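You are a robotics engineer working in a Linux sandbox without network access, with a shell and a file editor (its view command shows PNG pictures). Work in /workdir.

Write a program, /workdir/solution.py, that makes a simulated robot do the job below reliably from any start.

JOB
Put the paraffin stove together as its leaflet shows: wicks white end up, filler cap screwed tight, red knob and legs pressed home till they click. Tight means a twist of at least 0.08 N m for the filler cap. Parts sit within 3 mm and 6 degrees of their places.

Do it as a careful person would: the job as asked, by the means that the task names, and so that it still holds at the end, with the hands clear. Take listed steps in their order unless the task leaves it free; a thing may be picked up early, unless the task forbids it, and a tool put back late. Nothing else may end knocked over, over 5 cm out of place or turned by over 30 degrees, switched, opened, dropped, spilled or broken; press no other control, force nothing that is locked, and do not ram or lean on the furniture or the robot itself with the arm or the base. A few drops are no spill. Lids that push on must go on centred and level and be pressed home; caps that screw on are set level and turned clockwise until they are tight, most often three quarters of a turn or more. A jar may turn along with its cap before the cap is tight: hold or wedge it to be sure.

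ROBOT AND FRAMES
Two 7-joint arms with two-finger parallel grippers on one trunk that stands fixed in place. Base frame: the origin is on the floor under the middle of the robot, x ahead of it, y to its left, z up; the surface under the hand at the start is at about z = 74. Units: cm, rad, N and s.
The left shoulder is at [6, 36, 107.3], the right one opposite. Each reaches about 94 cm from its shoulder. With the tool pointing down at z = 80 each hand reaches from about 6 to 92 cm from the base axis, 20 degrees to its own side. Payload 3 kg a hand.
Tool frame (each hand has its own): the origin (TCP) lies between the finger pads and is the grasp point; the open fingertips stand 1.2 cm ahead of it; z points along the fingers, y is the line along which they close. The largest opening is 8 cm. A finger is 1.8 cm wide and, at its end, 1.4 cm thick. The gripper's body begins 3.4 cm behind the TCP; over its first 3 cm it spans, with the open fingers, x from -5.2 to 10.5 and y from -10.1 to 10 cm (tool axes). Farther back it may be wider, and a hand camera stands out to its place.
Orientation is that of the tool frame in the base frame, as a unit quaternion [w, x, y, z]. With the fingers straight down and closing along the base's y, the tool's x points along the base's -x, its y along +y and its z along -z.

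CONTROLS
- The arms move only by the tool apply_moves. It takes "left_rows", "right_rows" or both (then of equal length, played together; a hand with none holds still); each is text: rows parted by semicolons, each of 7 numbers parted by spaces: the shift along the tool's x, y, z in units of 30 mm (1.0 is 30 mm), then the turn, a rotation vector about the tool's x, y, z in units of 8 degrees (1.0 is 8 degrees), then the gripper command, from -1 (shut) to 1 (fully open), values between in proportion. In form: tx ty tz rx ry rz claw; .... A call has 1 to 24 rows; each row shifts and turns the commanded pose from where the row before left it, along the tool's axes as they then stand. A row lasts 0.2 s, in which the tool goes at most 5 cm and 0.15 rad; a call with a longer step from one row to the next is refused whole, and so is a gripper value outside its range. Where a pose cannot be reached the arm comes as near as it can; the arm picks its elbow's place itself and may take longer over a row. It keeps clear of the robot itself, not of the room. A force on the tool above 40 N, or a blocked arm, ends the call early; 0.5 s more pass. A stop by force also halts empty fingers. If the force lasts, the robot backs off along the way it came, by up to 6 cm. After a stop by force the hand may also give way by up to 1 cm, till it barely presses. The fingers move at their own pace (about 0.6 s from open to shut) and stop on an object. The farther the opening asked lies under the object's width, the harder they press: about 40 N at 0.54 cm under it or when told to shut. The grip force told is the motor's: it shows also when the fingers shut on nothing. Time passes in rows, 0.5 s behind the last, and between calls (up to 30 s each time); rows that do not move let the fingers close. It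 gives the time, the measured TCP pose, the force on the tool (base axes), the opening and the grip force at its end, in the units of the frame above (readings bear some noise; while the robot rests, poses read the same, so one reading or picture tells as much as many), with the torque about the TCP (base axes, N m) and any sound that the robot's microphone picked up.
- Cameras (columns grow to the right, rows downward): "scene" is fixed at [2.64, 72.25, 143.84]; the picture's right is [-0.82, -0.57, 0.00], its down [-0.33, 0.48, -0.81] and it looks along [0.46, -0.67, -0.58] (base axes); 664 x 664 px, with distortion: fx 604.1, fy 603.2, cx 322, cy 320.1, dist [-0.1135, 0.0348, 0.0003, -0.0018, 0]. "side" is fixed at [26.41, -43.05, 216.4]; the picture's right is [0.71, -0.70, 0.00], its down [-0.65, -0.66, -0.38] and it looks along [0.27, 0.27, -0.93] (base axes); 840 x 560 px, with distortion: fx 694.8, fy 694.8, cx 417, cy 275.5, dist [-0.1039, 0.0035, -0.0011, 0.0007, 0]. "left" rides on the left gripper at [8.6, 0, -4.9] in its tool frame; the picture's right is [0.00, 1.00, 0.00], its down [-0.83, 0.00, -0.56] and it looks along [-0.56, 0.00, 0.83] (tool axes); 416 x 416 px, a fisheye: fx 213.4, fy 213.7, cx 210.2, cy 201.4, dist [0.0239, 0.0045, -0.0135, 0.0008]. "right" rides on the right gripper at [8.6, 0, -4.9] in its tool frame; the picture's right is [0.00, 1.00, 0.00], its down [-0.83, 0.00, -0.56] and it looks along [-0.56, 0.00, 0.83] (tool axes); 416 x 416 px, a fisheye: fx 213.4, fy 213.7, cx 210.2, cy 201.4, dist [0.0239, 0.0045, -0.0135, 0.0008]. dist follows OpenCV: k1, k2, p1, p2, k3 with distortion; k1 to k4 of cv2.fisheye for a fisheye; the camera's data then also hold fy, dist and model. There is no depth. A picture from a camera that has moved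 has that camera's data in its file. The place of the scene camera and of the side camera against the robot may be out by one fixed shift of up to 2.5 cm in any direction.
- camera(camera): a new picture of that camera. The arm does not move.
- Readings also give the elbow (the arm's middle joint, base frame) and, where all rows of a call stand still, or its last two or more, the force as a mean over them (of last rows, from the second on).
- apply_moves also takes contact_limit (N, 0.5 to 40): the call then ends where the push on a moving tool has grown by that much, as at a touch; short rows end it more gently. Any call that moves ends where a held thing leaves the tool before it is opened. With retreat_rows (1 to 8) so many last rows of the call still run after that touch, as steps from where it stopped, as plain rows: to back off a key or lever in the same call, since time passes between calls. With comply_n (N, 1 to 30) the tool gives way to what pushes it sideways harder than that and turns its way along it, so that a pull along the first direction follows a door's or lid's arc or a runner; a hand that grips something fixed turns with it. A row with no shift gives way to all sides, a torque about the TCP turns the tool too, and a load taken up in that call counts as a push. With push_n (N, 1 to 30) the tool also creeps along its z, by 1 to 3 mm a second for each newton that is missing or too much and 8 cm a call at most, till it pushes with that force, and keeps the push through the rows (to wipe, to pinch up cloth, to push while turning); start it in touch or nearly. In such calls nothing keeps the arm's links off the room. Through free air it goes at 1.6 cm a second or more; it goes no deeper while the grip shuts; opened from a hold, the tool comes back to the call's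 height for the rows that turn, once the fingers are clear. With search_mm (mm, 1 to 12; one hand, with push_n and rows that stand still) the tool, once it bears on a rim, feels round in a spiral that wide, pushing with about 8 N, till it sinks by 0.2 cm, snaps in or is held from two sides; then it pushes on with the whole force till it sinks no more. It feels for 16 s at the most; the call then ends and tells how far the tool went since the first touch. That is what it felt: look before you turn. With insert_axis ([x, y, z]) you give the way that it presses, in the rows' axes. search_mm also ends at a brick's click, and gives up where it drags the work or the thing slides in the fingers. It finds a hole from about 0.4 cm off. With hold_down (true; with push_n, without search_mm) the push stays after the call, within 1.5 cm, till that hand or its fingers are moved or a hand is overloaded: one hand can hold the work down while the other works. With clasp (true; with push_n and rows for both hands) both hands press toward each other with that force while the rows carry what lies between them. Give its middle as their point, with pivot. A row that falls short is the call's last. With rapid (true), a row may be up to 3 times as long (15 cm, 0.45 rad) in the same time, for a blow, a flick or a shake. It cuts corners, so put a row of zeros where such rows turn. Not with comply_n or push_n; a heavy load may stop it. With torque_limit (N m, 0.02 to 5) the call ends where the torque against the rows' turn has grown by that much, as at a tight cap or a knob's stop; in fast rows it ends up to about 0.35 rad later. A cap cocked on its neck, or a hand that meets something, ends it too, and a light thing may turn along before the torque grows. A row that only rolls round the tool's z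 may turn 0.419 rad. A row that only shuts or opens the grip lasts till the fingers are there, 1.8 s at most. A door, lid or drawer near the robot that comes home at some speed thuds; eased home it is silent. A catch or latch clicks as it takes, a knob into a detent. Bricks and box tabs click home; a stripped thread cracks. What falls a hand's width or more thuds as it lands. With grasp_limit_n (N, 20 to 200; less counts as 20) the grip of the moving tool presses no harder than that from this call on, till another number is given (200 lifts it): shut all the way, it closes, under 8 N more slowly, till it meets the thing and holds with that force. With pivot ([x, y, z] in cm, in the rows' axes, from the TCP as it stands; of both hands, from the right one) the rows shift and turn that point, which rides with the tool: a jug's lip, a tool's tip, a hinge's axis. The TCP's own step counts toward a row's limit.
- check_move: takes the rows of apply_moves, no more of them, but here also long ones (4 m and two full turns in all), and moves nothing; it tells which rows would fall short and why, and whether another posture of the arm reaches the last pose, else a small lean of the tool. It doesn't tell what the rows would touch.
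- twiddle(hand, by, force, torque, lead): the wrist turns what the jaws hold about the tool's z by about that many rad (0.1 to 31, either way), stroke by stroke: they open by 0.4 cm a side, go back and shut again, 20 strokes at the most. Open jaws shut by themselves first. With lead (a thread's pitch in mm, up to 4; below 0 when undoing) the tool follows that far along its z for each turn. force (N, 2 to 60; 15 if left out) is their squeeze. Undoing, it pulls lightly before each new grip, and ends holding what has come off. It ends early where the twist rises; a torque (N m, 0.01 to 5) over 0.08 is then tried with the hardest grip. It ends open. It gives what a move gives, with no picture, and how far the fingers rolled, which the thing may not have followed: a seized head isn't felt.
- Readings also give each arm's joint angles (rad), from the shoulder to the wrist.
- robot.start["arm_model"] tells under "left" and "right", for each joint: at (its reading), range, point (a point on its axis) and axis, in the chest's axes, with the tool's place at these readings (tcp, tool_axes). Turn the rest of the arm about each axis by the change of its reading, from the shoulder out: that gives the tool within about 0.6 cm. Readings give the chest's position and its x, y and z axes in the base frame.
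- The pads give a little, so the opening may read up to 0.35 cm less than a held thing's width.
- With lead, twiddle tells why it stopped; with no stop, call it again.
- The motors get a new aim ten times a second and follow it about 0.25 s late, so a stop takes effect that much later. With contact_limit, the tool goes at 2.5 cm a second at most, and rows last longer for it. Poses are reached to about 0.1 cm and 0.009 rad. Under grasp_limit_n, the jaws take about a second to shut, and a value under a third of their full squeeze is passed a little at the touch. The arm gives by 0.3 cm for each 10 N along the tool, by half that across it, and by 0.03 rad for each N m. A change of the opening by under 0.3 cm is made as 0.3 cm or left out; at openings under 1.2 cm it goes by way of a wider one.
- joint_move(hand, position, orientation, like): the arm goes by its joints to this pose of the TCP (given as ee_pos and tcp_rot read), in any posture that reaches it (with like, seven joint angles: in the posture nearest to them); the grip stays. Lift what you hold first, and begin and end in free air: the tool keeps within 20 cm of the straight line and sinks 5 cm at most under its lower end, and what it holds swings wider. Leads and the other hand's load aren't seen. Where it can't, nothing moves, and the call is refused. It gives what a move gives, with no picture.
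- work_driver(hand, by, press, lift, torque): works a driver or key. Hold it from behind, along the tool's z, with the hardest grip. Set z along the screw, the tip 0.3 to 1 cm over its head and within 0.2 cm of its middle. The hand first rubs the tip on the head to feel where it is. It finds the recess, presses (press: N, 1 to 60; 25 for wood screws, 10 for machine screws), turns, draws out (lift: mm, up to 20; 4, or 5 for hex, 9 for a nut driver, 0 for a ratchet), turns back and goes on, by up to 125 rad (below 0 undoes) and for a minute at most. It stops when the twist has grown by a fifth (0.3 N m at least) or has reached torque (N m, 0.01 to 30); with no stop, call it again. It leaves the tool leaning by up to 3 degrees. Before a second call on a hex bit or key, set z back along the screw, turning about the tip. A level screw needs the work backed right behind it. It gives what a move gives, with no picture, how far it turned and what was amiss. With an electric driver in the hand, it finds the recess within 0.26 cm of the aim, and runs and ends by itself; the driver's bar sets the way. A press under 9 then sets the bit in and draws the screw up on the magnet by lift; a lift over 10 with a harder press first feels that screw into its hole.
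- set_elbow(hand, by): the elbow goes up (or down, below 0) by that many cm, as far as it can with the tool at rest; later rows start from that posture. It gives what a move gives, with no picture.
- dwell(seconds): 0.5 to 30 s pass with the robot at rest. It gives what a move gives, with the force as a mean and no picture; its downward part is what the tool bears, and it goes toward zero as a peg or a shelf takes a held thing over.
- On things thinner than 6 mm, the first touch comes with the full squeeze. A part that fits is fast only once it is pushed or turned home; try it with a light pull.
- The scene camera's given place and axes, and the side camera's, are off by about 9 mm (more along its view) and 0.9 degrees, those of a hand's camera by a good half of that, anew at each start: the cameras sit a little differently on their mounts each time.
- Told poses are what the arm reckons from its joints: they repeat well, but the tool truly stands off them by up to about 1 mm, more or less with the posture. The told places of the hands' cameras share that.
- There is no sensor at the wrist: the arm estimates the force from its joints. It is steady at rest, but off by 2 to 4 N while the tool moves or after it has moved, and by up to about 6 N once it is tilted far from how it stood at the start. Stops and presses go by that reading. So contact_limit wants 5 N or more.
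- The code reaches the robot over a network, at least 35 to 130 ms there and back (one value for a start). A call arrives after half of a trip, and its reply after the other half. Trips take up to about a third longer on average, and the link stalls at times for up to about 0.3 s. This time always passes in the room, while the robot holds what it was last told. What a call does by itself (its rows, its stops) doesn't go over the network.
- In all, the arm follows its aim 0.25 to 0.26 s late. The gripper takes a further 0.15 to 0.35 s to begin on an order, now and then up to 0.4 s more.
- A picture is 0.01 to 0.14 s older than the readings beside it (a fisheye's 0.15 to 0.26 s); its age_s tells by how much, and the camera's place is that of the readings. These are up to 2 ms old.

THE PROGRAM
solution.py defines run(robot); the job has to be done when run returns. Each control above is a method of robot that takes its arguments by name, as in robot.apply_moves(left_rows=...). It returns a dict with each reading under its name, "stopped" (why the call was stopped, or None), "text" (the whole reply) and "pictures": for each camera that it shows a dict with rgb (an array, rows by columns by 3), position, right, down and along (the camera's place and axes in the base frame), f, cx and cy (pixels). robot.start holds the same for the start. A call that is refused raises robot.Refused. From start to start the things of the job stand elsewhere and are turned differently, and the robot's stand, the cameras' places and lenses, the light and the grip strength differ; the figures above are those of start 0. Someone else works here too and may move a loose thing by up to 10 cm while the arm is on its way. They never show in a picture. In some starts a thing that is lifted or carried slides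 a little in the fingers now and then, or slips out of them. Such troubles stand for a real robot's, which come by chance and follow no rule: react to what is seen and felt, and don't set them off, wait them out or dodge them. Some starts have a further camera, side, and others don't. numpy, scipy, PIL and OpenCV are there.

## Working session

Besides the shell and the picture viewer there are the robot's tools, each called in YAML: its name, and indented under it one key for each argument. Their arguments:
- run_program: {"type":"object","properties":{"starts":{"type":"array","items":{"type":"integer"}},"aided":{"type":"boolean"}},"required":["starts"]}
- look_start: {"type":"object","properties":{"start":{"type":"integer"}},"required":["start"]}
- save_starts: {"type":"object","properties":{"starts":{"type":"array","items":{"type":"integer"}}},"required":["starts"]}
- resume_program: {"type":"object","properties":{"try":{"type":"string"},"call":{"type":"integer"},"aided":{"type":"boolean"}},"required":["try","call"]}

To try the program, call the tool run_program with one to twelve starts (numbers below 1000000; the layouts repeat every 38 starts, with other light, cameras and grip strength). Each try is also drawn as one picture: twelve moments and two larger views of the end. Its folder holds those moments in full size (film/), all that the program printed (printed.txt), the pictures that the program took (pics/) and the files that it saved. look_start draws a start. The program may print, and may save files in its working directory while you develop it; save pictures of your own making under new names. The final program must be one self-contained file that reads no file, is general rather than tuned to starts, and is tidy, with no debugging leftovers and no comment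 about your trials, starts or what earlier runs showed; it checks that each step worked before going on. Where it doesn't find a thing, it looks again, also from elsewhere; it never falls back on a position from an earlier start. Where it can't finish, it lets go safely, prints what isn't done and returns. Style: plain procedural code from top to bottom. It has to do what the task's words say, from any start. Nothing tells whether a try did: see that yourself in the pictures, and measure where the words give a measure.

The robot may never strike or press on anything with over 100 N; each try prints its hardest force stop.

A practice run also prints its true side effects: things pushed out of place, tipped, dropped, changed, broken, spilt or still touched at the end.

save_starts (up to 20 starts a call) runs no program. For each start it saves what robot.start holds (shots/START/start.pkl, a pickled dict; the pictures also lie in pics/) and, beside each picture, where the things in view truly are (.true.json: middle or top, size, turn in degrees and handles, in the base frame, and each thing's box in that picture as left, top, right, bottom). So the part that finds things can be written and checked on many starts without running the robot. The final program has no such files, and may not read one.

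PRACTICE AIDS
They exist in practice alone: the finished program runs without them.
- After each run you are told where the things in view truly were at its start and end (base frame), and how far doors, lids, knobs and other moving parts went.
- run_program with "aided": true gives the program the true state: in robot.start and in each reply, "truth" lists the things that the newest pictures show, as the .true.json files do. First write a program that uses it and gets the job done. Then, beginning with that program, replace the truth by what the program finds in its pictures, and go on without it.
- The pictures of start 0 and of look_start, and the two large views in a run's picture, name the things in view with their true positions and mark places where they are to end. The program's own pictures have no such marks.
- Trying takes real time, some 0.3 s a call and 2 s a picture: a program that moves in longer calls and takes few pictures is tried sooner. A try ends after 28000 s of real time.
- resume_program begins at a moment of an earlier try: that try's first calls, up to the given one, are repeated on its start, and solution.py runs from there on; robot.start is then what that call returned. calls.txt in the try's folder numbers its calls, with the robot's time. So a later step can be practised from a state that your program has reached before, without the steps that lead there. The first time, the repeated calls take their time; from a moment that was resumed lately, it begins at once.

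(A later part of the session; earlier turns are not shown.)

```bash
cd /workdir; cat src/f_find.py; cat syn.py; cat /tmp/nb.py
```

```text
# ---------------------------------------------------------------- finding the parts
# state['loose'] holds, for each kind of part, the poses of those that are not on the stove yet.

LEVEL = [1.0, 1.0, 0.02, 1e-3, 1e-3, 0.3]
FREE = [1.0, 1.0, 0.5, 0.3, 0.3, 0.3]


def past_edge(point):
    """How far a point lies outside the board, and the way out."""
    p, R = state['board']
    local = (point - p) @ R
    over = np.abs(local[:2]) - BOARD_HALF
    k = int(np.argmax(over))
    return over[k], R[:, k] * np.sign(local[k])


def on_table(points):
    """Which points lie over the board or the table round it, whose front edge is close to the board's."""
    x, y, _ = np.moveaxis((points - state['board'][0]) @ state['board'][1], -1, 0)
    return (x > -BOARD_HALF[0] - 9.0) & (x < BOARD_HALF[0] + 16.0) & (np.abs(y) < BOARD_HALF[1] + 14.0)


def level_under(point):
    """The height of the rack, the board or the table under a point."""
    for name, hole in state['racks']:
        if (np.abs((point - hole) @ state['board'][1])[:2] < PARTS[name]['rack'][:2]).all():
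            return BOARD + PARTS[name]['rack'][2]
    return BOARD if past_edge(point)[0] < 0 else TABLE


def across_edge(name, point, z, yaw):
    """The pose of a part that stands on both the table and the board's edge, with its axis at height z over the point."""
    radius, height = PARTS[name]['radius'] - 0.05, PARTS[name]['height']
    over, out = past_edge(point)
    tilts = np.linspace(math.asin((BOARD - TABLE) / (2 * radius)), 0.7, 200)
    feet = (BOARD - TABLE) / np.tan(tilts) - radius * np.cos(tilts)
    steady = np.minimum.accumulate(feet + height / 2 * np.sin(tilts)) > 0
    tilt = tilts[np.argmin(np.abs(feet + z * np.sin(tilts) - over) + FAR * ~steady)]
    foot = at_height(point - out * z * math.sin(tilt), TABLE + radius * math.sin(tilt))
    return foot, turn(np.cross(UP, out) * tilt) @ spun(yaw)


def standing_poses(name, point, yaw=0.0):
    """The ways a part can stand with its middle near a point: on the board, on a rack, on the table or across the edge."""
    radius = PARTS[name]['radius']
    over = past_edge(point)[0]
    poses = [(at_height(point, BOARD), spun(yaw))] if over < 1.0 else []
    if level_under(point) > BOARD:
        poses.append((at_height(point, level_under(point)), spun(yaw)))
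    if over > radius - 1.0:
        poses.append((at_height(point, TABLE), spun(yaw)))
    if -0.7 < over < radius + 1.5 and name not in RACKED:
        poses.append(across_edge(name, point, PARTS[name]['height'] * (0.5 if name in SQUAT else 0.9), yaw))
    return poses


def lying_pose(name, point, heading):
    middle = at_height(point, level_under(point) + PARTS[name]['radius'] - 0.03)
    return middle - flat(heading) * PARTS[name]['height'] / 2, pointing(flat(heading))


def fit_part(shots, name, pose, slack, reaches=(6, 4, 3, 2, 2)):
    """Fits a part's pose; a round part does not turn about its own axis."""
    about = middle_of(name, pose), np.eye(3)
    pose, quality = fit(shots, outline_at(name, pose), pose, slack, reaches, screens_but(name), about)
    return (pose if name == 'pan support' else (pose[0], pointing(pose[1][:, 2]))), quality


def screens_but(name):
    """The cylinders that can hide something: the tank and the big parts."""
    screens = [(state['tank'][0], UP, 11.3, 5.3)]
    for other in ('inner sleeve', 'outer sleeve', 'heat shield'):
        if other != name and (other, 0) in state['done']:
            screens.append((seat_of((other, 0)), UP, PARTS[other]['radius'] + 0.1, PARTS[other]['height']))
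    return screens


def surest(results):
    """Of (pose, quality) pairs the one with the best quality."""
    return max(results, key=lambda result: result[1])


def fit_resting(shots, name, pose):
    """Fits a part that rests as the first guess does; a pose in which it could not stay counts for less."""
    radius, height = PARTS[name]['radius'], PARTS[name]['height']
    pose, quality = fit_part(shots, name, pose, LEVEL)
    slanting = 0.03 < tilt_of(pose) < 1.0
    for _ in range(2 * slanting):
        pose = across_edge(name, middle_of(name, pose), height / 2, bearing(pose[1][:, 0]))
        pose, quality = fit_part(shots, name, pose, LEVEL, (4, 3, 2, 2))
    over, hull = past_edge(middle_of(name, pose))[0], placed(pose, hull_of(name))
    if slanting:
        can_stay = -0.3 < over < radius + 0.8
    elif hull[:, 2].min() > BOARD - 0.5:
        can_stay = over < 0.3
    else:
        can_stay = all(past_edge(point)[0] > -0.25 for point in hull if point[2] < BOARD)
    return pose, quality * (1.0 - 0.05 * slanting if can_stay else 0.7)


def best_pose(shots, name, guesses):
    """The best of several first guesses; a part that fits none of them well may lean on something else."""
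    pose, quality = surest(fit_resting(shots, name, guess) for guess in guesses)
    if name not in RACKED:
        free, better = fit_part(shots, name, pose, FREE, (4, 3, 2, 2))
        if better > quality + (0.25 if name in SQUAT else 0.08):
            return free, better
    return pose, quality


def guesses_at(name, point):
    yaws = np.arange(8) * THIRD / 8 if name == 'pan support' else [0.0]
    guesses = [guess for yaw in yaws for guess in standing_poses(name, point, yaw)]
    if name in SQUAT:
        guesses += [lying_pose(name, point, heading) for heading in np.arange(4) * math.pi / 4]
    return guesses


def agreement(shots, colour, points, screens=()):
    """The share of the pictures that show a kind of surface at the points; one or two alone count for less."""
    total, count = 0.0, 0.0
    for shot in shots:
        pixels = project(shot, points).astype(np.float32)
        seen = cv2.remap(shot['clear'], pixels, None, cv2.INTER_LINEAR)
        for screen in screens:
            seen = seen * ~behind(camera(shot)[0], points.reshape(-1, 3), *screen).reshape(seen.shape)
        total, count = total + seen * cv2.remap(layer(shot, colour), pixels, None, cv2.INTER_LINEAR), count + seen
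    return total / np.maximum(count, 2.2 + 0.1 * len(shots))


def cloud_of(shots, name, points, allowed, top, solids):
    """The points in space at which the pictures agree on a part's colour and where nothing known is."""
    colour, screens = PARTS[name]['colour'], screens_but(name)
    cloud = np.vstack([points[allowed & (agreement(shots, colour, points + UP * z, screens) > 0.68)] + UP * z
                       for z in np.arange(TABLE + CELL, top, CELL)])
    cloud = cloud[::1 + len(cloud) // 30000]
    return cloud[distances(cloud, solids) > 0.15]


def leaning_in(shots, name, hole):
    """First guesses for a wick or leg that leans in a hole of its rack."""
    slopes = grid((0, 0), (7.2, 7.2)) / 8.0 + UP
    deepest = PARTS[name]['rack'][2]
    ways, mouth = slopes / np.linalg.norm(slopes, axis=-1, keepdims=True), hole + UP * (deepest + 0.1)
    scores = sum(agreement(shots, colour, mouth + ways * (z - 1.0))
                 for colour, z, weight, _ in PARTS[name]['standing'] if weight > 0)
    way = ways.reshape(-1, 3)[np.argmax(cv2.blur(scores, (3, 3)))]
    return [(mouth - way * depth, pointing(way)) for depth in np.arange(0.2, deepest + 0.1, 0.5)] * bool(scores.max() > 0.7)


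def best_rod(cloud, radius, length):
    """The points that make up the rod with the most points in it and the fewest close round it."""
    pairs = cloud[np.random.default_rng(0).integers(len(cloud), size=(2, 40000))]
    spans = np.linalg.norm(pairs[0] - pairs[1], axis=1)
    best, most = np.zeros(len(cloud), bool), 0.0
    for start, end in zip(*pairs[:, (spans > 0.55 * length) & (spans < length)][:, :1500]):
        ways = cloud - (start + end) / 2
        along = ways @ unit(end - start)
        across = np.sqrt(np.abs((ways * ways).sum(1) - along ** 2)) + FAR * (np.abs(along) > 0.65 * length)
        score = np.sum(across < radius + 0.15) - 0.5 * np.sum(np.abs(across - radius - 1.0) < 0.4)
        if score > most:
            best, most = across < radius + 0.15, score
    return best


def rods_in(cloud, radius, length):
    """Lists of first guesses for the rods that a cloud of points holds."""
    found = []
    while len(found) < 4 and len(cloud) > 20:
        rod = cloud[best_rod(cloud, radius, length)]
        if len(rod) < 5 * length:
            break
        axis = np.linalg.svd(rod - rod.mean(0), full_matrices=False)[2][0]
        middle = rod.mean(0) + axis * np.percentile((rod - rod.mean(0)) @ axis, [3, 97]).mean()
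        found.append([(middle - way * (length / 2 + slide), pointing(way)) for way in (axis, -axis) for slide in (0, -0.5, 0.5)])
        cloud = cloud[distances(cloud, np.array([solid(found[-1][0], length, 0.0)])) > 1.0]
    return found


def lumps_in(cloud, radius, height):
    """Lists of first guesses, turned every way, for the parts that the thickest places of a cloud of points may be."""
    ways = [UP] + [flat(k * math.pi / 4) * math.sin(tilt) + UP * math.cos(tilt) for tilt in (0.5, 1.05, 1.57) for k in range(8)]
    found = []
    while len(found) < 3 and len(cloud) > 20:
        near = np.linalg.norm(cloud[::1 + len(cloud) // 300, None] - cloud, axis=2) < math.hypot(radius, height / 2)
        lump = near[np.argmax(near.sum(1))]
        found.append([(cloud[lump].mean(0) - way * height / 2, pointing(way)) for way in ways])
        cloud = cloud[~lump]
    return found


def fallen_rods(shots, name, points, allowed, standing):
    """The poses and qualities of wicks or legs that lean or lie in any way."""
    part = PARTS[name]
    solids = np.array([*room(*state['loose'][name])] + [solid(pose, part['height'], 0.9) for pose in standing])
    cloud = cloud_of(shots, name, points, allowed, BOARD + 3.0 + part['rod'] / 2, solids)
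    groups = rods_in(cloud, part['radius'], part['rod'])
    for p, _ in state['loose']['pan support'] * (name == 'leg'):
        clear_of_pan = np.linalg.norm((cloud - p)[:, :2], axis=1) > PARTS['pan support']['radius'] + 2.0
        groups += rods_in(cloud[clear_of_pan], part['radius'], part['rod'])
    groups += [leaning_in(shots, name, hole) for kind, hole in state['racks']
               if kind == name and all(norm(hole - pose[0]) > 1.0 for pose in standing)]
    found = []
    for guesses in filter(None, groups):
        fits = [fit_part(shots, name, guess, FREE, (8, 6, 4, 3, 2, 2)) for guess in guesses]
        pose, quality = surest(fits)
        note('rod', name, middle_of(name, pose), round(math.degrees(tilt_of(pose))), [round(q, 2) for _, q in fits])
        lowest = placed(pose, hull_of(name))[:, 2].min()
        ground = BOARD if past_edge(middle_of(name, pose))[0] < 0 and lowest > BOARD - 0.5 else TABLE
        if TABLE - 0.4 < lowest < BOARD + 2.6:
            found.append((raised(pose, max(0.0, ground - lowest)), quality - 0.12))
    return found


def missing(name):
    return len(PARTS[name]['places']) - sum(item[0] == name for item in state['done'])


def distinct(name, found):
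    """Of (pose, quality, score) entries the surest for each place, the surest first."""
    kept = []
    for entry in sorted(found, key=lambda entry: -entry[1] * entry[2]):
        ways = [middle_of(name, entry[0]) - middle_of(name, other[0]) for other in kept]
        if all(norm(way[:2]) > 2.0 * PARTS[name]['radius'] for way in ways):
            kept.append(entry)
    return kept


def candidates(shots, name, middle, reach):
    """The poses round a middle at which the pictures show this kind of part, as (pose, quality, score)."""
    part = PARTS[name]
    points = grid(at_height(middle, BOARD), np.add(reach, part['radius'] + 4.0))
    allowed = on_table(points) & (np.abs(points - middle)[..., :2] <= reach).all(-1)
    allowed &= np.linalg.norm((points - state['tank'][0])[..., :2], axis=-1) > 11.0 + part['radius']
    on_leaflet = (points - state['leaflet'][0]) @ state['leaflet'][1]
    allowed &= (on_leaflet[..., 0] < 1.5 - part['radius']) | (np.abs(on_leaflet[..., 1]) > 21.0)
    wanted = missing(name)
    spots = hunt(shots, part['standing'], points, allowed=allowed, count=wanted + 3 + 5 * (name in RACKED))
    usual = max(spots[wanted - 1][0], 0.05)
    found = [(*best_pose(shots, name, guesses_at(name, point)), score) for score, point, _ in spots if score > 0.5 * usual]
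    for pose in state['loose'][name]:
        if (np.abs(middle_of(name, pose) - middle)[:2] <= reach).all():
            slack = FREE if has_fallen(name, pose) or is_on_stove(pose) else LEVEL
            found.append((*fit_part(shots, name, pose, slack), 0.7 * usual))
    if 'lying' in part:
        for score, point, heading in hunt(shots, part['lying'], points, np.arange(18) * math.pi / 18, allowed, 3):
            found.append((*best_pose(shots, name, [lying_pose(name, point, heading + k * math.pi) for k in (0, 1)]), score))
    standing = [pose for pose, quality, _ in distinct(name, found) if quality > 0.52 and tilt_of(pose) < 0.1]
    if name in RACKED and len(standing) < wanted:
        found += [(*result, usual) for result in fallen_rods(shots, name, points, allowed, standing)]
    return distinct(name, found)


# offline: shuffled and shifted layouts; does the planner get every part home?
exec(open('/workdir/dev.py').read())
import multiprocessing as mp, os
def note(*a): pass
fake_robot()
L = {k: pickle.load(open(f, 'rb')) for k, f in pickle.load(open('/tmp/layouts.pkl', 'rb')).items()}
K = sorted(L)
def dense(name, pose):
    r, h = PARTS[name]['radius'], PARTS[name]['height']
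    return placed(pose, np.vstack([circle(UP * z, s * r, 40)[0] for z in np.linspace(0.3, h, 5) for s in (0.3, 0.6, 1)]))
def make(seed):
    rng = np.random.default_rng(seed)
    base = L[rng.choice(K)]; state.update(pickle.loads(pickle.dumps(base)))
    B = vec(rng.uniform(48, 72), rng.uniform(-11, 17), BOARD), spun(rng.uniform(-0.09, 0.09))
    mv = lambda s, p: compose(B, compose(inverse(s['board']), p))
    state['board'] = B; state['tank'] = mv(base, base['tank']); state['leaflet'] = mv(base, base['leaflet'])
    if abs(((base['tank'][0] - base['board'][0]) @ base['board'][1])[0] + 3.5) > 2:
        state['tank'] = state['tank'][0], spun(rng.integers(4) * math.pi / 2 + rng.uniform(-0.2, 0.2))
    state['racks'] = [(n, mv(base, (h, EYE))[0]) for n, h in base['racks']]
    state['loose'] = {n: [mv(base, p) for p in base['loose'][n]] if n in RACKED else [] for n in PARTS}
    for n in ['pan support', 'heat shield', 'outer sleeve', 'inner sleeve', 'filler cap', 'red knob']:
        for _ in range(200):
            s = L[rng.choice(K)]; p = mv(s, s['loose'][n][0])
            if tilt_of(p) < 0.03 or tilt_of(p) > 1.0:
                q = p[0] + vec(*rng.uniform(-1.5, 1.5, 2), 0), spun(rng.uniform(0, 6.28) * (n != 'inner sleeve')) @ p[1]
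                if abs(level_under(middle_of(n, q)) - level_under(middle_of(n, p))) < 0.1 and (past_edge(middle_of(n, q))[0] < -0.3 or past_edge(middle_of(n, q))[0] > PARTS[n]['radius'] + 0.5): p = q
            if distances(dense(n, p), room()[2:]).min() > (2.0 if n in SQUAT else 1.0): break
        state['loose'][n] = [p]
    state.update(tried=[], hand='left', done=set()); state['held high'] = set()
def case(seed):
    make(seed); out = []; t0 = time.time()
    neck = on_tank(NECK); hand = nearer_hand(neck + vec(0, 3, 0))
    if min(norm((neck - shoulder(e))[:2]) for e in SIDE) >= 79.2:
        state['tank'] = state['tank'][0] + min(4.5, norm((neck - shoulder(hand))[:2]) - 78.0) * unit(at_height(shoulder(hand) - neck, 0.0)), state['tank'][1]; out.append('draw')
    for item in sorted([(name, k) for name in PARTS for k in range(len(PARTS[name]['places']))], key=turn_in_order):
        name = item[0]
        pose = sorted(state['loose'][name], key=lambda p: round(norm(p[0] - state['tank'][0])))[0]; hist = ''
        for _ in range(6):
            plan, resting = choose(item, pose)
            if plan and resting is None: hist += '.'; break
            old = pose
            if plan: hist += 'r'; pose = resting
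            else:
                try: pose = plan_slide(name, pose)[3]; hist += 's'
                except Trouble: break
            state['loose'][name] = [pose if p is old else p for p in state['loose'][name]]
        if not hist.endswith('.'): out.append('FAIL:%s%d:%s@%s,t%.1f,d%.0f' % (name, item[1], hist, middle_of(name, pose)[:2].round(), tilt_of(pose), min(norm((middle_of(name, pose) - shoulder(e))[:2]) for e in SIDE)))
        elif len(hist) > 1: out.append(name[:4] + ':' + hist)
        elif plan[0] > 7: out.append(name[:4] + ':c%.0f' % plan[0])
        state['loose'][name] = [p for p in state['loose'][name] if p is not pose]; state['done'].add(item)
        if name == 'filler cap' and not any(ways_to_hold(h, name, home_of(item), grip_of((0, 0), z, 0, 0), open_gap(name), room(), (0, STROKE / 2, STROKE)) for h in SIDE for z in (1.8, 2.0, 2.2, 2.5)): out.append('FAIL:tighten d%.0f' % min(norm((on_tank(NECK) - shoulder(e))[:2]) for e in SIDE))
    print(seed, 'B', state['board'][0][:2].round(), 'T', state['tank'][0][:2].round(), '%.0f' % math.degrees(bearing(state['tank'][1][:, 0])), *out, '%.0fs' % (time.time() - t0), flush=True)
if __name__ == '__main__':
    with mp.Pool(2) as P: P.map(case, range(int(sys.argv[1]), int(sys.argv[2])), 1)
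exec(open('/workdir/dev.py').read())
import re, os
BIG=[n for n in PARTS if n not in SQUAT+RACKED]
rows=[]
for f in sorted(sum((glob.glob('/workdir/runs/%s*/log.txt'%r) for r in ('047','057','059','062','064','044','033')),[])):
    d=os.path.basename(os.path.dirname(f))
    for l in open(f):
        m=re.match(r'\s*\d+ p(\d+) pick (\D+?) \[(.*?)\]',l)
        if not m: continue
        ff='/workdir/runs/%s/p%03d.pkl'%(d,int(m.group(1)))
        state.update(pickle.load(open(ff,'rb'))['state']); s=load(ff); src=np.array([float(v) for v in m.group(3).split()])
        for name in BIG:
            for pose in state['loose'][name] if name!=m.group(2) else ():
                dist=norm((middle_of(name,pose)-src)[:2])-PARTS[name]['radius']
                if dist>24: continue
                share=sample(s['clear'],project(s,placed(pose,hull_of(name)))).mean()
                q=fit_part([s],name,pose,[.4,.4,.05,.01,.01,.05],(5,3,2))[1]
                a=np.random.rand()*6.28
                q2=fit_part([s],name,(pose[0]+np.random.uniform(3,10)*flat(a),pose[1]),[.4,.4,.05,.01,.01,.05],(5,3,2))[1]
                rows.append((name,share,q,q2,dist,d,m.group(1)))
pickle.dump(rows,open('/tmp/nb.pkl','wb'))
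for name in BIG:
    for lo,hi in ((0,.15),(.15,.3),(.3,.5),(.5,1.01)):
        A=np.array([r[2:4] for r in rows if r[0]==name and lo<=r[1]<hi])
        if len(A): print(name,lo,len(A),'true q pct 2,10,50',np.percentile(A[:,0],[2,10,50]).round(2),'moved 50,90',np.percentile(A[:,1],[50,90]).round(2))
```

```bash
cd /workdir; cat src/e_parts.py; cat src/b_motion.py; ls runs | tail -20; cat runs/063_start2090/printed.txt; cat dev.py
```

```text
# ---------------------------------------------------------------- the parts
# A part's own frame has its origin in the middle of its lower end and z along its axis.

def pan_outline(eye):
    curves = [cylinder(eye, 10.64, 0.0, 1.7, 90)]
    for z in (0.0, 1.7):
        points, tangents, normals = rim = circle(UP * z, 10.22, 90)
        curves.append(only((points, tangents, -normals), facing(eye, rim) == (z > 0)))
    for k in range(3):
        boss = 9.2 * flat(k * THIRD)
        points, tangents, normals = cylinder(eye - boss, 1.1, 0.0, 1.17, 20, sides=2)
        curves.append(only((points + boss, tangents, normals), np.linalg.norm((points + boss)[:, :2], axis=1) < 9.3))
        curves.append(circle(boss + UP * 1.17, 0.42, 8))
        along = flat((k + 0.5) * THIRD)
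        for normal in (np.cross(UP, along), np.cross(along, UP)):
            z = 0.86 if eye @ normal > 0.19 else 2.7
            curves.append(stroke(3.8 * along + 0.19 * normal + UP * z, 8.5 * along + 0.19 * normal + UP * z, normal, 10))
    return [('light', -1, *joined(curves))]


def leg_outline(eye, bare):
    shaft = cylinder(eye, 0.58, 0.15 if bare else 2.5, 11.0, 24, (bare, False), 16)
    step = only(cylinder(eye, 0.5, 11.0, 11.12, 24, (False, True), 1), slice(0, 12))
    step = only(step, np.abs(step[0] @ unit(np.cross(UP, eye))) > 0.42)
    tip = cylinder(eye, 0.18, 12.5, 12.6, 12, (False, True), 1)
    return joined([shaft, step, cylinder(eye, 0.35, 11.5, 12.2, 0, sides=2), tip])


def wick_outline(eye, bare):
    collar = circle(UP * 3.7, 0.45, 24)
    collar = only((*collar[:2], np.tile(UP, (24, 1))), facing(eye, collar))
    if bare:
        sides = 'any', 1, *joined([cylinder(eye, 0.4, 0.1, 1.0, 24, (True, False), 1), cylinder(eye, 0.49, 0.8, 3.5, 0)])
    else:
        sides = 'brass', 1, *cylinder(eye, 0.49, 1.6, 3.5, 12, (False, False), 6)
    return [sides, ('brass', 1, *collar), ('brass', -1, *cylinder(eye, 0.38, 3.9, 4.7, 16, (False, True), 2))]


def outline_of(name, bare=False, on_wood=False):
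    """A part's outline; bare adds the lower end, which a rack or a guide would hide."""
    def outline(eye):
        if name == 'filler cap':
            shape = cylinder(eye, 1.44, 0.08, 1.72, 36, sides=3)
            return [('brass', 1, *shape), ('any', 1, *shape)]
        if name == 'red knob':
            return [('red', 1, *cylinder(eye, 1.3, 0.0, 1.85, 36, sides=3))]
        if name == 'wick':
            return wick_outline(eye, bare)
        if name == 'leg':
            return [('light' if on_wood and not bare else 'any', -1, *leg_outline(eye, bare))]
        if name == 'inner sleeve':
            shape = cylinder(eye, 2.8, 0.0, 8.14, 40, (True, False), 12)
            lid = circle(UP * 8.14, 2.8, 40)
            return [('any', 1, *shape), ('brass', -1, *only(lid, (eye[2] > 10.0) | facing(eye, lid)))]
        if name == 'outer sleeve':
            return [('blue', 'line', *circle(UP * 8.19, 5.145, 70)),
                    ('any', 1, *cylinder(eye, 5.22, 0.0, 8.0, 50, (True, False)))]
        if name == 'heat shield':
            return [('blue', 'line', *circle(UP * 9.5, 7.32, 80)),
                    ('green', 1, *cylinder(eye, 7.35, 0.0, 9.0, 60, (True, False)))]
        return pan_outline(eye)
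    return outline


def dot(name, z, inner, around):
    return [(name, z, 1.0, (0.0, inner)), (name, z, -1.0, (around, around + 0.7))]


def hoop(name, z, radius, width):
    return [(name, z, 1.0, (radius - width, radius + width)), (name, z, -0.5, (radius + 1.2, radius + 2.0)),
            (name, z, -0.5, (radius - 2.0, radius - 1.2))]


def bar(name, z, length, width):
    return [(name, z, 1.0, (-length, length, -width, width)), (name, z, -0.5, (-length, length, width + 1.0, width + 1.7)),
            (name, z, -0.5, (-length, length, -width - 1.7, -width - 1.0)),
            (name, z, -0.25, (length + 1.0, length + 1.7, -width, width)),
            (name, z, -0.25, (-length - 1.7, -length - 1.0, -width, width))]


# The parts in the order of the leaflet.
#   radius, height, wall, rod: its size; rack: the half widths and the height of the rack that it comes in
#   places: where it belongs on the tank
#   entry, seat, home: how high its lower end is above the tank's foot when it meets its guide, sits and is screwed down
#   hover: how far above its seat it is lined up; caught: how far above its seat it is safe in its guide
#   width: the opening when it is held; beside: where it is held, if not on its axis
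#   grips, level_grips: the heights to hold it at when it stands and when it lies
#   standing, lying, colour: the marks by which it is found; sure: the share of its edges that have to be seen
PARTS = {
    'filler cap': dict(
        radius=1.5, height=1.8, places=[NECK], entry=6.4, seat=5.6, home=5.25, hover=4.0, caught=0.3,
        width=2.85, grips=(1.45, 1.75),
        standing=dot('brass', 0.5, 1.0, 2.4), colour='brass', sure=0.4),
    'red knob': dict(
        radius=1.35, height=1.85, places=[SPINDLE], entry=6.8, seat=5.5, hover=4.5, caught=1.15,
        width=2.7, grips=(1.45, 1.75),
        standing=dot('red', 0.5, 1.0, 2.4), colour='red', sure=0.4),
    'wick': dict(
        radius=0.5, height=4.7, rod=3.7, rack=(2.2, 2.2, 1.2), places=TUBES, entry=7.8, seat=6.35, hover=7.0, caught=1.25,
        width=0.86, grips=(3.2, 3.6, 4.1), level_grips=(2.6, 3.2),
        standing=dot('pale', 4.4, 0.31, 0.9) + dot('brass', 2.5, 0.31, 1.5), colour='brass', sure=0.4),
    'inner sleeve': dict(
        radius=2.85, height=8.6, places=[MIDDLE], entry=7.8, seat=6.4, hover=7.0, caught=0.4,
        width=5.63, grips=(7.2, 6.2),
        standing=dot('pale', 8.2, 2.4, 3.6), lying=bar('pale', 2.2, 3.9, 2.2), colour='pale', sure=0.4),
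    'outer sleeve': dict(
        radius=5.25, height=8.2, wall=0.25, places=[MIDDLE], entry=7.2, seat=6.35, hover=11.0, caught=0.8,
        width=0.3, beside=[(0, 5.12), (0, -5.12)], grips=(7.2,),
        standing=hoop('rim', 7.9, 5.15, 0.3), sure=0.3),
    'heat shield': dict(
        radius=7.42, height=9.5, wall=0.25, places=[MIDDLE], entry=7.2, seat=6.35, hover=11.0, caught=0.8,
        width=0.3, beside=[(0, 7.28), (0, -7.28)], grips=(8.5,),
        standing=hoop('pale', 9.2, 7.3, 0.3) + [('green', 4.5, 0.5, (7.0, 7.6))], sure=0.3),
    'leg': dict(
        radius=0.6, height=12.6, rod=12.0, rack=(2.05, 2.75, 2.0), places=SOCKETS, entry=7.2, seat=5.2, hover=5.0, caught=1.5,
        width=1.14, grips=(9.7, 10.3, 11.0), level_grips=(6.3, 7.5, 9.0),
        standing=[mark for z in (3.5, 7.0, 10.5) for mark in dot('dark', z, 0.31, 1.5)], colour='dark', sure=0.4),
    'pan support': dict(
        radius=10.65, height=2.75, wall=0.45, places=[MIDDLE], entry=17.8, seat=16.35, hover=4.5, caught=0.5,
        width=0.38, beside=[(4.3, 0), (-4.3, 0), (5.8, 0), (-5.8, 0)], grips=(2.0,),
        standing=hoop('dark', 0.8, 10.45, 0.3), sure=0.35),
}
SQUAT = ('filler cap', 'red knob')
RACKED = ('wick', 'leg')
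CLICKING = ('red knob', 'leg')


def seat_of(item):
    name, k = item
    return at_height(on_tank(PARTS[name]['places'][k]), state['tank'][0][2] + PARTS[name]['seat'])


def home_of(item):
    """A part's pose on the stove; the bosses of the pan support lie over the sockets."""
    return seat_of(item), state['tank'][1] @ spun(math.radians(SOCKETS[0][1]))


def middle_of(name, pose):
    return pose[0] + pose[1][:, 2] * PARTS[name]['height'] / 2


def tilt_of(pose):
    return angle(UP, pose[1][:, 2])


def flipped(name, pose):
    return pose[0] + pose[1][:, 2] * PARTS[name]['height'], pointing(-pose[1][:, 2])


def has_fallen(name, pose):
    return name in RACKED and tilt_of(pose) > 0.1


def is_on_stove(pose):
    return norm((pose[0] - state['tank'][0])[:2]) < 11.0 and pose[0][2] > BOARD + 3.0


def outline_at(name, pose):
    return outline_of(name, has_fallen(name, pose), not is_on_stove(pose))


# ---------------------------------------------------------------- moving
# A pose is a pair of a position and a rotation matrix.

def call(name, **arguments):
    try:
        state['reading'] = getattr(state['robot'], name)(**arguments)
    except state['robot'].Refused as refusal:
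        raise Trouble(str(refusal))
    state['heard'] += ' ' + str(state['reading'].get('heard') or '')
    return state['reading']


def read(hand, name):
    return np.array(state['reading'][hand + '_' + name], float)


def tool(hand):
    w, x, y, z = read(hand, 'tcp_rot')
    return read(hand, 'ee_pos'), Rotation.from_quat([x, y, z, w]).as_matrix()


def shoulder(hand):
    return vec(6.0, 36.0 * SIDE[hand], 107.3)


def easy_yaw(hand, p):
    """The yaw in the middle of the wrist's range."""
    return bearing(p - shoulder(hand)) - 0.8 * SIDE[hand]


def wrist(hand, pose):
    p, R = pose
    behind_hand = p - 20.7 * R[:, 2]
    way = shoulder(hand) - behind_hand
    return behind_hand + 8.8 * unit(way - (way @ R[:, 2]) * R[:, 2])


def stretch(hand, pose):
    return norm(wrist(hand, pose) - shoulder(hand))


def bend(hand, pose):
    """How far the tool is bent down from the line of the forearm, with the elbow up."""
    way, z = wrist(hand, pose) - shoulder(hand), pose[1][:, 2]
    at_wrist = math.acos(np.clip((39.3 ** 2 - 32.7 ** 2 + way @ way) / (2 * 39.3 * norm(way)), -1.0, 1.0))
    return math.pi - angle(UP, way) - at_wrist - 0.21 - math.atan2(z @ flat(bearing(way)), -z[2])


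def yaw_and_lean(hand, pose):
    """Splits an orientation into a yaw within the wrist's range and a lean from the vertical."""
    p, R = pose
    lean = swing(-UP, R[:, 2])
    return easy_yaw(hand, p) + wrap(bearing(-(lean.T @ R)[:, 0]) - easy_yaw(hand, p)), turn_of(lean)


def between(hand, start, end, step, sweep=0.145):
    """The poses of a straight move, in steps no longer than step and sweep."""
    (yaw0, lean0), (yaw1, lean1) = yaw_and_lean(hand, start), yaw_and_lean(hand, end)
    if abs(wrap(yaw1 - yaw0)) < 0.3:
        yaw1 = yaw0 + wrap(yaw1 - yaw0)
    count = max(1, math.ceil(max(norm(end[0] - start[0]) / step, (abs(yaw1 - yaw0) + norm(lean1 - lean0)) / sweep)))
    return [(start[0] + (end[0] - start[0]) * t, turn(lean0 + (lean1 - lean0) * t) @ upright(yaw0 + (yaw1 - yaw0) * t))
            for t in np.arange(1, count + 1) / count]


def rows_through(hand, poses, step, sweep=0.145):
    path = [tool(hand)]
    for pose in poses:
        path += between(hand, path[-1], pose, step, sweep)
    return [np.r_[R0.T @ (p1 - p0) / 3.0, turn_of(R0.T @ R1) / math.radians(8)]
            for (p0, R0), (p1, R1) in zip(path, path[1:])]


def as_text(hand, rows):
    claw = state['jaws'][hand] / 4.0 - 1.0
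    return '; '.join(' '.join('%.5f' % v for v in [*row, claw]) for row in rows)


def play(hand, rows, **options):
    for k in range(0, len(rows), 24):
        reply = call('apply_moves', **{hand + '_rows': as_text(hand, rows[k:k + 24])}, **options)
        if reply['stopped'] or 'out of reach' in reply['text']:
            break
    return reply


def still(count):
    return [np.zeros(6)] * count


def in_reach(hand, poses):
    rows = rows_through(hand, poses, 200.0, 1.1)
    try:
        return 'every row is in reach' in state['robot'].check_move(**{hand + '_rows': as_text(hand, rows)})['text']
    except state['robot'].Refused:
        return False


def touch(hand, pose, step, limit):
    """Moves until the push on the tool has grown by the limit; tells whether it has."""
    stopped = play(hand, rows_through(hand, [pose], step) + still(2), contact_limit=limit)['stopped']
    if stopped and 'left the tool' in stopped:
        raise Trouble(stopped)
    return bool(stopped)


def height_over(hand, pose):
    return tool(hand)[0][2] - pose[0][2]


def misses(hand, pose):
    p, R = tool(hand)
    return max(norm(p - pose[0]), 10 * norm(turn_of(R.T @ pose[1])))


def move(hand, *poses, step=4.0, **options):
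    """Goes through the poses in straight lines."""
    for way in (poses, poses[-1:]):
        stopped = play(hand, rows_through(hand, way, step) + still(2), **options)['stopped']
        if stopped:
            raise Trouble(stopped)
        if misses(hand, poses[-1]) < 0.6:
            return
        if misses(hand, poses[-1]) > 2.0:
            break
    raise Trouble('the %s hand did not get to its place' % hand)


def lower(hand, pose, step, limit):
    """Goes down to a pose, feeling for things in the way; a first stop may be the arm's own friction."""
    if touch(hand, pose, step, limit):
        note('NOTE stop', tool(hand)[0] - pose[0], read(hand, 'ft_force'), state['reading']['stopped'][:20], round(stretch(hand, pose), 1))
        move(hand, raised(tool(hand), 0.5), step=0.5)
        move(hand, pose, step=0.3, contact_limit=25)
        note('NOTE then', tool(hand)[0] - pose[0], read(hand, 'ft_force'))
    elif misses(hand, pose) > 0.6:
        raise Trouble('the %s hand did not get down to its place' % hand)


def jaws(hand, width):
    state['jaws'][hand] = float(np.clip(width, 0.0, 8.0))
    play(hand, still(4))
    return float(read(hand, 'opening'))


060_start2071
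060_start2078
061_start2054
062_start1007
062_start2019
062_start2031
062_start2054
063_start2079
063_start2080
063_start2081
063_start2082
063_start2083
063_start2084
063_start2085
063_start2086
063_start2087
063_start2088
063_start2089
063_start2090
064_start2090
Trying again: the right hand did not get to its place
Trying again: there is no way to take the inner sleeve
Trying again: there is no way to take the inner sleeve
Trying again: there is no way to take the inner sleeve
Trying again: there is no way to take the inner sleeve
Trying again: there is no way to take the inner sleeve
Stopped: too many tries have failed
Not done: inner sleeve, outer sleeve, heat shield, leg, leg, leg, pan support
import pickle, glob, json, sys, time
for _f in sorted(glob.glob('/workdir/src/[a-z]_*.py')): exec(compile(open(_f).read(), _f, 'exec'))
np.set_printoptions(precision=3, suppress=True, linewidth=160)
state.update(done=set(), mount={h: np.zeros(6) for h in SIDE}, balance={h: np.ones(3, np.float32) for h in SIDE})
def load(f, setstate=False):
    s = pickle.load(open(f, 'rb'))
    h = s['hand']; q = Rotation.from_matrix(s['tool'][1]).as_quat()
    state['reading'] = {h + '_tcp_rot': [q[3], *q[:3]], h + '_ee_pos': s['tool'][0], h + '_opening': s['gap']}
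    pic = dict(rgb=s['raw'], position=s['eye'], right=s['axes'][:, 0], down=s['axes'][:, 1], along=s['axes'][:, 2], f=s['focus'][0], fy=s['focus'][1], cx=s['centre'][0], cy=s['centre'][1], dist=s['lens'])
    if setstate:
        state['mount'] = dict(s['mount']); state['done'] = set(s['done'])
        if s['tank'] is not None: state['tank'] = s['tank']
    o = make_shot(h, pic); o['raw'] = s['raw']; o['truth'] = s.get('truth'); o['name'] = f.split('/')[-1][:-4]; o['extra'] = s.get('extra'); return o
def truth(s):
    T = {}
    for f in sorted(glob.glob(f'/workdir/shots/{s % 38}/pics/*.true.json')):
        for t in json.load(open(f))['things']: T[(t['name'], tuple(t['centre']))] = t
    return list(T.values())
def draw(shot, items=(), sc=2, at=None, half=60):
    im = cv2.resize(np.ascontiguousarray(shot['raw'][:, :, ::-1]), None, fx=sc, fy=sc, interpolation=cv2.INTER_CUBIC)
    for outline, (p, R) in items:
        for c in outline((camera(shot)[0] - p) @ R):
            for u in project(shot, p + c[2] @ R.T): cv2.circle(im, tuple((((u + 0.5) * sc - 0.5) * 16).astype(int)), 12, (255, 0, 255), -1, cv2.LINE_AA, 4)
    if at is not None:
        u = project(shot, at) * sc; im = cv2.getRectSubPix(im, (int(2 * half * sc), int(2 * half * sc)), (float(u[0]), float(u[1])))
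    cv2.putText(im, shot['name'], (4, 14), 0, 0.45, (0, 255, 255), 1)
    return im
def show(ims, cols, out='/workdir/pics/v.png'):
    h = max(i.shape[0] for i in ims); w = max(i.shape[1] for i in ims)
    ims = [cv2.copyMakeBorder(i, 0, h - i.shape[0], 0, w - i.shape[1], 0) for i in ims]
    while len(ims) % cols: ims.append(np.zeros_like(ims[0]))
    cv2.imwrite(out, np.vstack([np.hstack(ims[i:i + cols]) for i in range(0, len(ims), cols)]))
def dataset(s, run='008', fresh=False):
    """per-hand calibration; returns cal+survey shots"""
    import os
    d = f'/workdir/runs/{run}_start{s}'; cache = f'/tmp/cal_{run}_{s}.pkl'
    state['mount'] = {h: np.zeros(6) for h in SIDE}; state['done'] = set(); state['tanks'] = {}
    state['balance'] = {h: np.ones(3, np.float32) for h in SIDE}
    if os.path.exists(cache) and not fresh: state.update(pickle.load(open(cache, 'rb')))
    else:
        for h in SIDE:
            cal = [load(f'{d}/cal_{h}{k}.pkl') for k in range(5)]
            c, sc = tank_middle(cal[:1]); yaw = tank_yaw(cal[:1], c)
            state['tank'], q = fit(cal, tank_outline, (at_height(c, BOARD), turn(UP * yaw)), [2, 2, 0.02, 0.001, 0.001, 0.1], (16, 12, 8, 6, 4, 3, 2, 2, 2), mount=True)
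            state['tanks'][h] = state['tank']; state['q_' + h] = (round(sc, 2), round(q, 2))
            state['balance'][h] = white_balance(cal, state['tank'][0])
        pickle.dump({k: state[k] for k in ('mount', 'tanks', 'tank', 'balance')}, open(cache, 'wb'))
    return [load(f'{d}/cal_{h}0.pkl') for h in SIDE] + [load(f'{d}/sv_{h}{k}.pkl') for h in SIDE for k in range(3)]
STARTS = (0, 4, 5, 8, 13, 14, 16, 18, 20, 23, 28)
TN = {'filler cap': 'filler cap', 'wick': 'wick', 'leg': 'stove leg', 'inner sleeve': 'inner flame sleeve', 'outer sleeve': 'outer flame sleeve', 'heat shield': 'heat shield', 'pan support': 'pan support', 'red knob': 'xx'}
FN = {'filler cap': 'cap', 'wick': 'wicks', 'leg': 'legs', 'inner sleeve': 'inner', 'outer sleeve': 'outer', 'heat shield': 'shield', 'pan support': 'pan', 'red knob': 'knob'}
def trues(s, name): return [t for t in truth(s) if t['name'] == TN[name]]
def scene(s):
    import os
    shots = dataset(s); c = f'/tmp/board_{s}.pkl'
    if not os.path.exists(c):
        state['board'], q = find_board(shots); pickle.dump((state['board'], find_leaflet(shots)[1:]), open(c, 'wb'))
    state['board'], state['leaflet'] = pickle.load(open(c, 'rb'))
    return shots
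def note(*a): print(*a)
def spy(*a): pass
def cp(d, n=0):
    import os
    d = glob.glob('/workdir/runs/%s*' % d)[0]
    state.update(pickle.load(open('%s/cp_%02d.pkl' % (d, n), 'rb'))); return d
def pic(d, n, setstate=True):
    f = glob.glob('/workdir/runs/%s*' % d)[0] + '/p%03d.pkl' % n
    s = pickle.load(open(f, 'rb'))
    if setstate: state.update(s['state'])
    o = load(f); o['name'] = 'p%d' % n; return o
def fake_robot():
    global in_reach, use, is_aloft, tool
    is_aloft = lambda p: False
    tool = lambda h, t=tool: t(h) if h + "_ee_pos" in state.get("reading", {}) else (UP * 100, DOWN)
    use = lambda hand: None
    state.setdefault('tried', [])
    in_reach = lambda hand, poses: all(stretch(hand, p) < 71.6 for p in poses)
def tell_plan(item, source, plan):
    c, hand, grip, pk, pt = plan
    note('PLAN', item, hand, 'cost %.2f' % c, 'src', source[0].round(1), 'tilt %.2f' % tilt_of(source), 'grip', grip[0].round(1), 'lean %.2f' % angle(-UP, grip[1][:, 2]),
         'yaws %.2f %.2f' % (yaw_and_lean(hand, pk)[0], yaw_and_lean(hand, pt)[0]), 'stretch %.1f %.1f' % (stretch(hand, pk), stretch(hand, pt)))
```

View /workdir/runs/063_start2090/film/11.png

```text
The path /workdir/runs/063_start2090/film/11.png does not exist. Please provide a valid path.
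```

```bash
cd /workdir; ls runs/063_start2090 runs/063_start2090/film; cat src/dbg.py; cat rs.sh; cat build.sh; cat final.py; cat src/e20.py src/e22.py; grep -n "" runs/063_start2090/calls.txt | tail -3
```

```text
runs/063_start2090:
calls.txt
film
film.png
pics
printed.txt
solution.py

runs/063_start2090/film:
00_0s.png
01_61s.png
02_115s.png
03_201s.png
04_285s.png
05_454s.png
06_628s.png
07_910s.png
08_1064s.png
09_1313s.png
10_1536s.png
11_1853s.png


import pickle, time
np.set_printoptions(precision=2, suppress=True, linewidth=200)
DBG = dict(n=0, calls=0, log=open('log.txt', 'w'))
def note(*a):
    print('%4.0f' % state['reading'].get('time_s', 0), 'p%d' % DBG['n'], *a, file=DBG['log'], flush=True)
def look(hand):
    r = state['robot'].camera(camera=hand); s = make_shot(hand, r['pictures'][hand])
    DBG['n'] += 1
    d = {k: v for k, v in s.items() if k not in ('layers', 'clear', 'rgb')}
    d['raw'] = np.array(r['pictures'][hand]['rgb']).astype(np.uint8); d['truth'] = r.get('truth'); d['state'] = snapshot()
    pickle.dump(d, open('p%03d.pkl' % DBG['n'], 'wb'))
    return s
def snapshot():
    return pickle.loads(pickle.dumps({k: v for k, v in state.items() if k not in ('robot', 'reading')}))
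def checkpoint():
    pickle.dump(snapshot(), open('cp_%02d.pkl' % len(state['done']), 'wb')); note('checkpoint', len(state['done']))
def brief():
    skip = ('time_s', 'left_', 'right_', 'chest', 'left joints', 'right joints', 'stopped in', 'truth')
    return ' | '.join(l for l in state['reading']['text'].split('\n') if not l.startswith(skip))[:300]
def tell_plan(item, source, plan):
    c, hand, grip, pk, pt = plan
    note('PLAN', item, hand, 'cost %.2f' % c, 'src', source[0], 'tilt %.2f' % tilt_of(source), 'grip', grip[0], 'lean %.2f' % angle(-UP, grip[1][:, 2]),
         'yaws %.2f %.2f' % (yaw_and_lean(hand, pk)[0], yaw_and_lean(hand, pt)[0]), 'stretch %.1f %.1f' % (stretch(hand, pk), stretch(hand, pt)))
TN = {'filler cap': 'filler cap', 'wick': 'wick', 'leg': 'stove leg', 'inner sleeve': 'inner flame sleeve', 'outer sleeve': 'outer flame sleeve', 'heat shield': 'heat shield', 'pan support': 'pan support', 'red knob': 'knob'}
def spy(label, name, hand):
    if 'truth' not in state['robot'].start: return
    T = state['robot'].camera(camera=hand).get('truth') or []
    p = tool(hand)[0]
    c = sorted((t for t in T if TN[name] in t['name']), key=lambda t: norm(np.array(t['centre']) - p))[:1]
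    note('  spy', label, [(t['centre'], t['tilt']) for t in c], 'thought', middle_of(name, compose(tool(hand), state['held'][1])) if state['held'] else '', [(t['centre'], t['yaw']) for t in T if 'tank' in t['name']])
ATTEMPTS = 3
def resume():
    import os
    if not os.path.exists('/workdir/resume.txt') or state['robot'].start['time_s'] < 1: return False
    d, n = open('/workdir/resume.txt').read().split()
    state.update(pickle.load(open('/workdir/runs/%s/cp_%02d.pkl' % (d, int(n)), 'rb'))); call('dwell', seconds=0.5); note('checkpoint', 0); return True
_call = call
DBG['j'] = open('joints.txt', 'w')
def call(name, **arguments):
    r = _call(name, **arguments)
    for h in SIDE:
        if h + '_rows' in arguments or arguments.get('hand') == h:
            print('%.0f' % r['time_s'], h, name, *['%.3f' % v for v in [*r[h + '_joint angles'], *r[h + '_ee_pos'], *r[h + '_tcp_rot'], *r[h + '_elbow']]], 'short' if 'out of reach' in r['text'] else '', file=DBG['j'], flush=True)
    return r
def in_reach(hand, poses):
    rows = rows_through(hand, poses, 200.0, 1.1)
    try: t = state['robot'].check_move(**{hand + '_rows': as_text(hand, rows)})['text']
    except state['robot'].Refused as e: t = str(e)
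    ok = 'every row is in reach' in t
    DBG['calls'] = 0 if ok else DBG['calls'] + 1
    if 0 < DBG['calls'] < 4: note('NOTE CM', hand, len(rows), [p[0].round(0).tolist() for p in poses], t.split('truth')[0][:300].replace('\n', ' | '))
    return ok

def note_if(c, *a):
    if c: note(*a)
def run(robot):
    begin(robot)
    to_do = [(name, k) for name in PARTS for k in range(len(PARTS[name]['places']))]
    try:
        if not resume():
            for hand in SIDE:
                insist(get_to_know, hand, attempts=3)
            insist(prepare, attempts=3)
            checkpoint()
        to_do = sorted((item for item in to_do if item not in state['done']), key=turn_in_order)
        while to_do:
            insist(assemble, to_do[0], attempts=ATTEMPTS)
            if to_do[0][0] == 'filler cap':
                insist(tighten, to_do[0], attempts=3)
            to_do.pop(0)
            checkpoint()
    except Trouble as trouble:
        print('Stopped:', trouble)
    for hand in (state['hand'], OTHER[state['hand']]):
        try_to(park, hand)
    print('Not done: ' + ', '.join(name for name, _ in to_do) if to_do else 'The stove is put together.')
MISHAPS = (Trouble,)

def sight(shot, pixels):
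    """The directions in which the pixels look."""
    q = (np.asarray(pixels, float) - shot['centre']) / shot['focus']
    radius = np.linalg.norm(q, axis=-1) + 1e-9
    theta = radius
    for _ in range(6):
        theta = radius / lens_gain(shot, np.minimum(theta, 1.45))
    rays = np.concatenate([q * (np.sin(theta) / radius)[..., None], np.cos(theta)[..., None]], -1)
    return rays @ camera(shot)[1].T


def on_level(shot, pixels, z):
    eye, rays = camera(shot)[0], sight(shot, pixels)
    return eye + rays * ((z - eye[2]) / np.minimum(rays[..., 2], -0.05))[..., None]
#!/bin/bash
# rs.sh run_dir n : prepares a resume from checkpoint n, prints the call number
t=$(grep -E "checkpoint $2\$" /workdir/runs/$1/log.txt | tail -1 | awk '{print $1}'); echo "$1 $2" > /workdir/resume.txt
awk -v t=$t '$2<t+0.55{n=$1; l=$0} END{print l}' /workdir/runs/$1/calls.txt
#!/bin/bash
# build.sh [extra files in src]  -> solution.py
cd /workdir; cat src/[a-z]_*.py > solution.py; for f in "$@"; do cat src/$f.py >> solution.py; done; python3 -m py_compile solution.py
"""Builds solution.py from src without the debugging statements."""
import ast, glob, re, builtins
text = ''.join(open(f).read() for f in sorted(glob.glob('/workdir/src/[a-z]_*.py')))
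drop = set()
for node in ast.walk(ast.parse(text)):
    if isinstance(node, ast.Expr) and isinstance(node.value, ast.Call) and getattr(node.value.func, 'id', '') in ('note', 'note_if', 'spy', 'tell_plan', 'checkpoint'):
        drop |= set(range(node.lineno, node.end_lineno + 1))
text = '\n'.join(l for k, l in enumerate(text.split('\n'), 1) if k not in drop).rstrip() + '\n'
tree = ast.parse(text)
open('/workdir/solution.py', 'w').write(text)
names = [n.id for n in ast.walk(tree) if isinstance(n, ast.Name) and isinstance(n.ctx, ast.Load)]
tops = [n.name for n in tree.body if isinstance(n, (ast.FunctionDef, ast.ClassDef))] + [t.id for n in tree.body if isinstance(n, ast.Assign) for x in n.targets for t in ast.walk(x) if isinstance(t, ast.Name)]
print('unused top', [t for t in tops if t not in names], 'twice', {t for t in tops if tops.count(t) > 1})
known = set(tops) | set(dir(builtins)) | {'np', 'itertools', 'math', 'cv2', 'map_coordinates', 'Rotation'}
for f in tree.body:
    if isinstance(f, ast.FunctionDef):
        stored = {n.id for n in ast.walk(f) if isinstance(n, ast.Name) and isinstance(n.ctx, ast.Store)} | {a.arg for n in ast.walk(f) if isinstance(n, ast.arguments) for a in n.args + n.kwonlyargs + [x for x in (n.vararg, n.kwarg) if x]}
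        stored |= {n.name for n in ast.walk(f) if isinstance(n, (ast.FunctionDef, ast.ExceptHandler)) and n is not f and n.name}
        loaded = {n.id for n in ast.walk(f) if isinstance(n, ast.Name) and isinstance(n.ctx, ast.Load)}
        if stored - loaded - {'_'}: print('unused local', f.name, stored - loaded - {'_'})
        if loaded - stored - known: print('UNKNOWN', f.name, loaded - stored - known)
        if stored & set(tops): print('shadows', f.name, stored & set(tops))
lines = text.split('\n')
print(len(lines), 'lines;', 'long:', [(k, len(l)) for k, l in enumerate(lines, 1) if len(l) > 130])

DROPS = {'seen': set(), 'rng': None}
KIND = open('/workdir/mode.txt').read().split()
_line_up = line_up
def line_up(hand, item, put, knocked):
    if item in DROPS['seen'] or has_fallen(item[0], state['taken from']):
        return _line_up(hand, item, put, knocked)
    DROPS['seen'].add(item)
    DROPS['rng'] = DROPS['rng'] or np.random.default_rng(int(state['tank'][0][0]) * 100 + int(abs(state['tank'][0][1])) + int(KIND[1]))
    way = route(hand, tool(hand), overview_pose(hand, item, raised(put, PARTS[item[0]]['hover'])), carried(hand), room())
    steps = between(hand, tool(hand), way[0], 1.0)[::2] + [p for p in between(hand, way[0], way[2], 1.0) if norm((p[0] - state['tank'][0])[:2]) > 12.5]
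    k = int(DROPS['rng'].uniform(0.1, 1.0) * len(steps))
    move(hand, *([way[0]] if steps[k][0][2] > way[0][0][2] - 0.01 else []), steps[k], step=3.0)
    at = compose(tool(hand), state['held'][1])
    jaws(hand, read(hand, 'opening') + 1.2)
    call('dwell', seconds=3)
    T = [t for h in ('scene', hand) for t in state['robot'].camera(camera=h).get('truth') or [] if TN[item[0]] in t['name']]
    T = sorted(T, key=lambda t: (t['tilt'] < 3, norm(np.array(t['centre']) - at[0])))[:1]
    note('NOTE DROP', item, 'from', at[0].round(0), 'r %.0f' % norm((at[0] - state['tank'][0])[:2]), 'to', [(t['centre'], t['tilt'], 'r %.0f' % norm((np.array(t['centre']) - state['tank'][0])[:2])) for t in T])
    raise Trouble('dropped on purpose')
_locate = locate
def locate(name, attempt):
    lying = [p for p in state['loose'][name] if tilt_of(p) > 1.0 and not is_on_stove(p)]
    pose = lying and look_closely(name, lying[0])
    return pose or _locate(name, attempt)
def print(*a, **k):
    if k: __import__('builtins').print(*a, **k)
def run(robot):
    begin(robot)
    try:
        for hand in SIDE:
            insist(get_to_know, hand, attempts=3)
        insist(prepare, attempts=3)
        checkpoint()
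        for item in sorted([(KIND[0], k) for k in range(len(PARTS[KIND[0]]['places']))], key=turn_in_order)[-6:]:
            insist(assemble, item, attempts=4)
            checkpoint()
    except Trouble as trouble:
        note('NOTE GIVEN UP', trouble)

_checkpoint = checkpoint
def checkpoint():
    _checkpoint()
    if len(state['done']) in (1, 2, 5, 9, 10, 11, 12, 13, 14, 15, 16):
        before = state['tank']
        ok = try_to(find_tank_again, state['hand'])
        note('AGAIN', len(state['done']), ok, state['tank'][0] - before[0], round(math.degrees(wrap(bearing(state['tank'][1][:, 0]) - bearing(before[1][:, 0]))), 1))
        state['tank'] = before
824:824 1847.7 s apply_moves
825:825 1850.8 s apply_moves
826:826 1852.8 s joint_move
```

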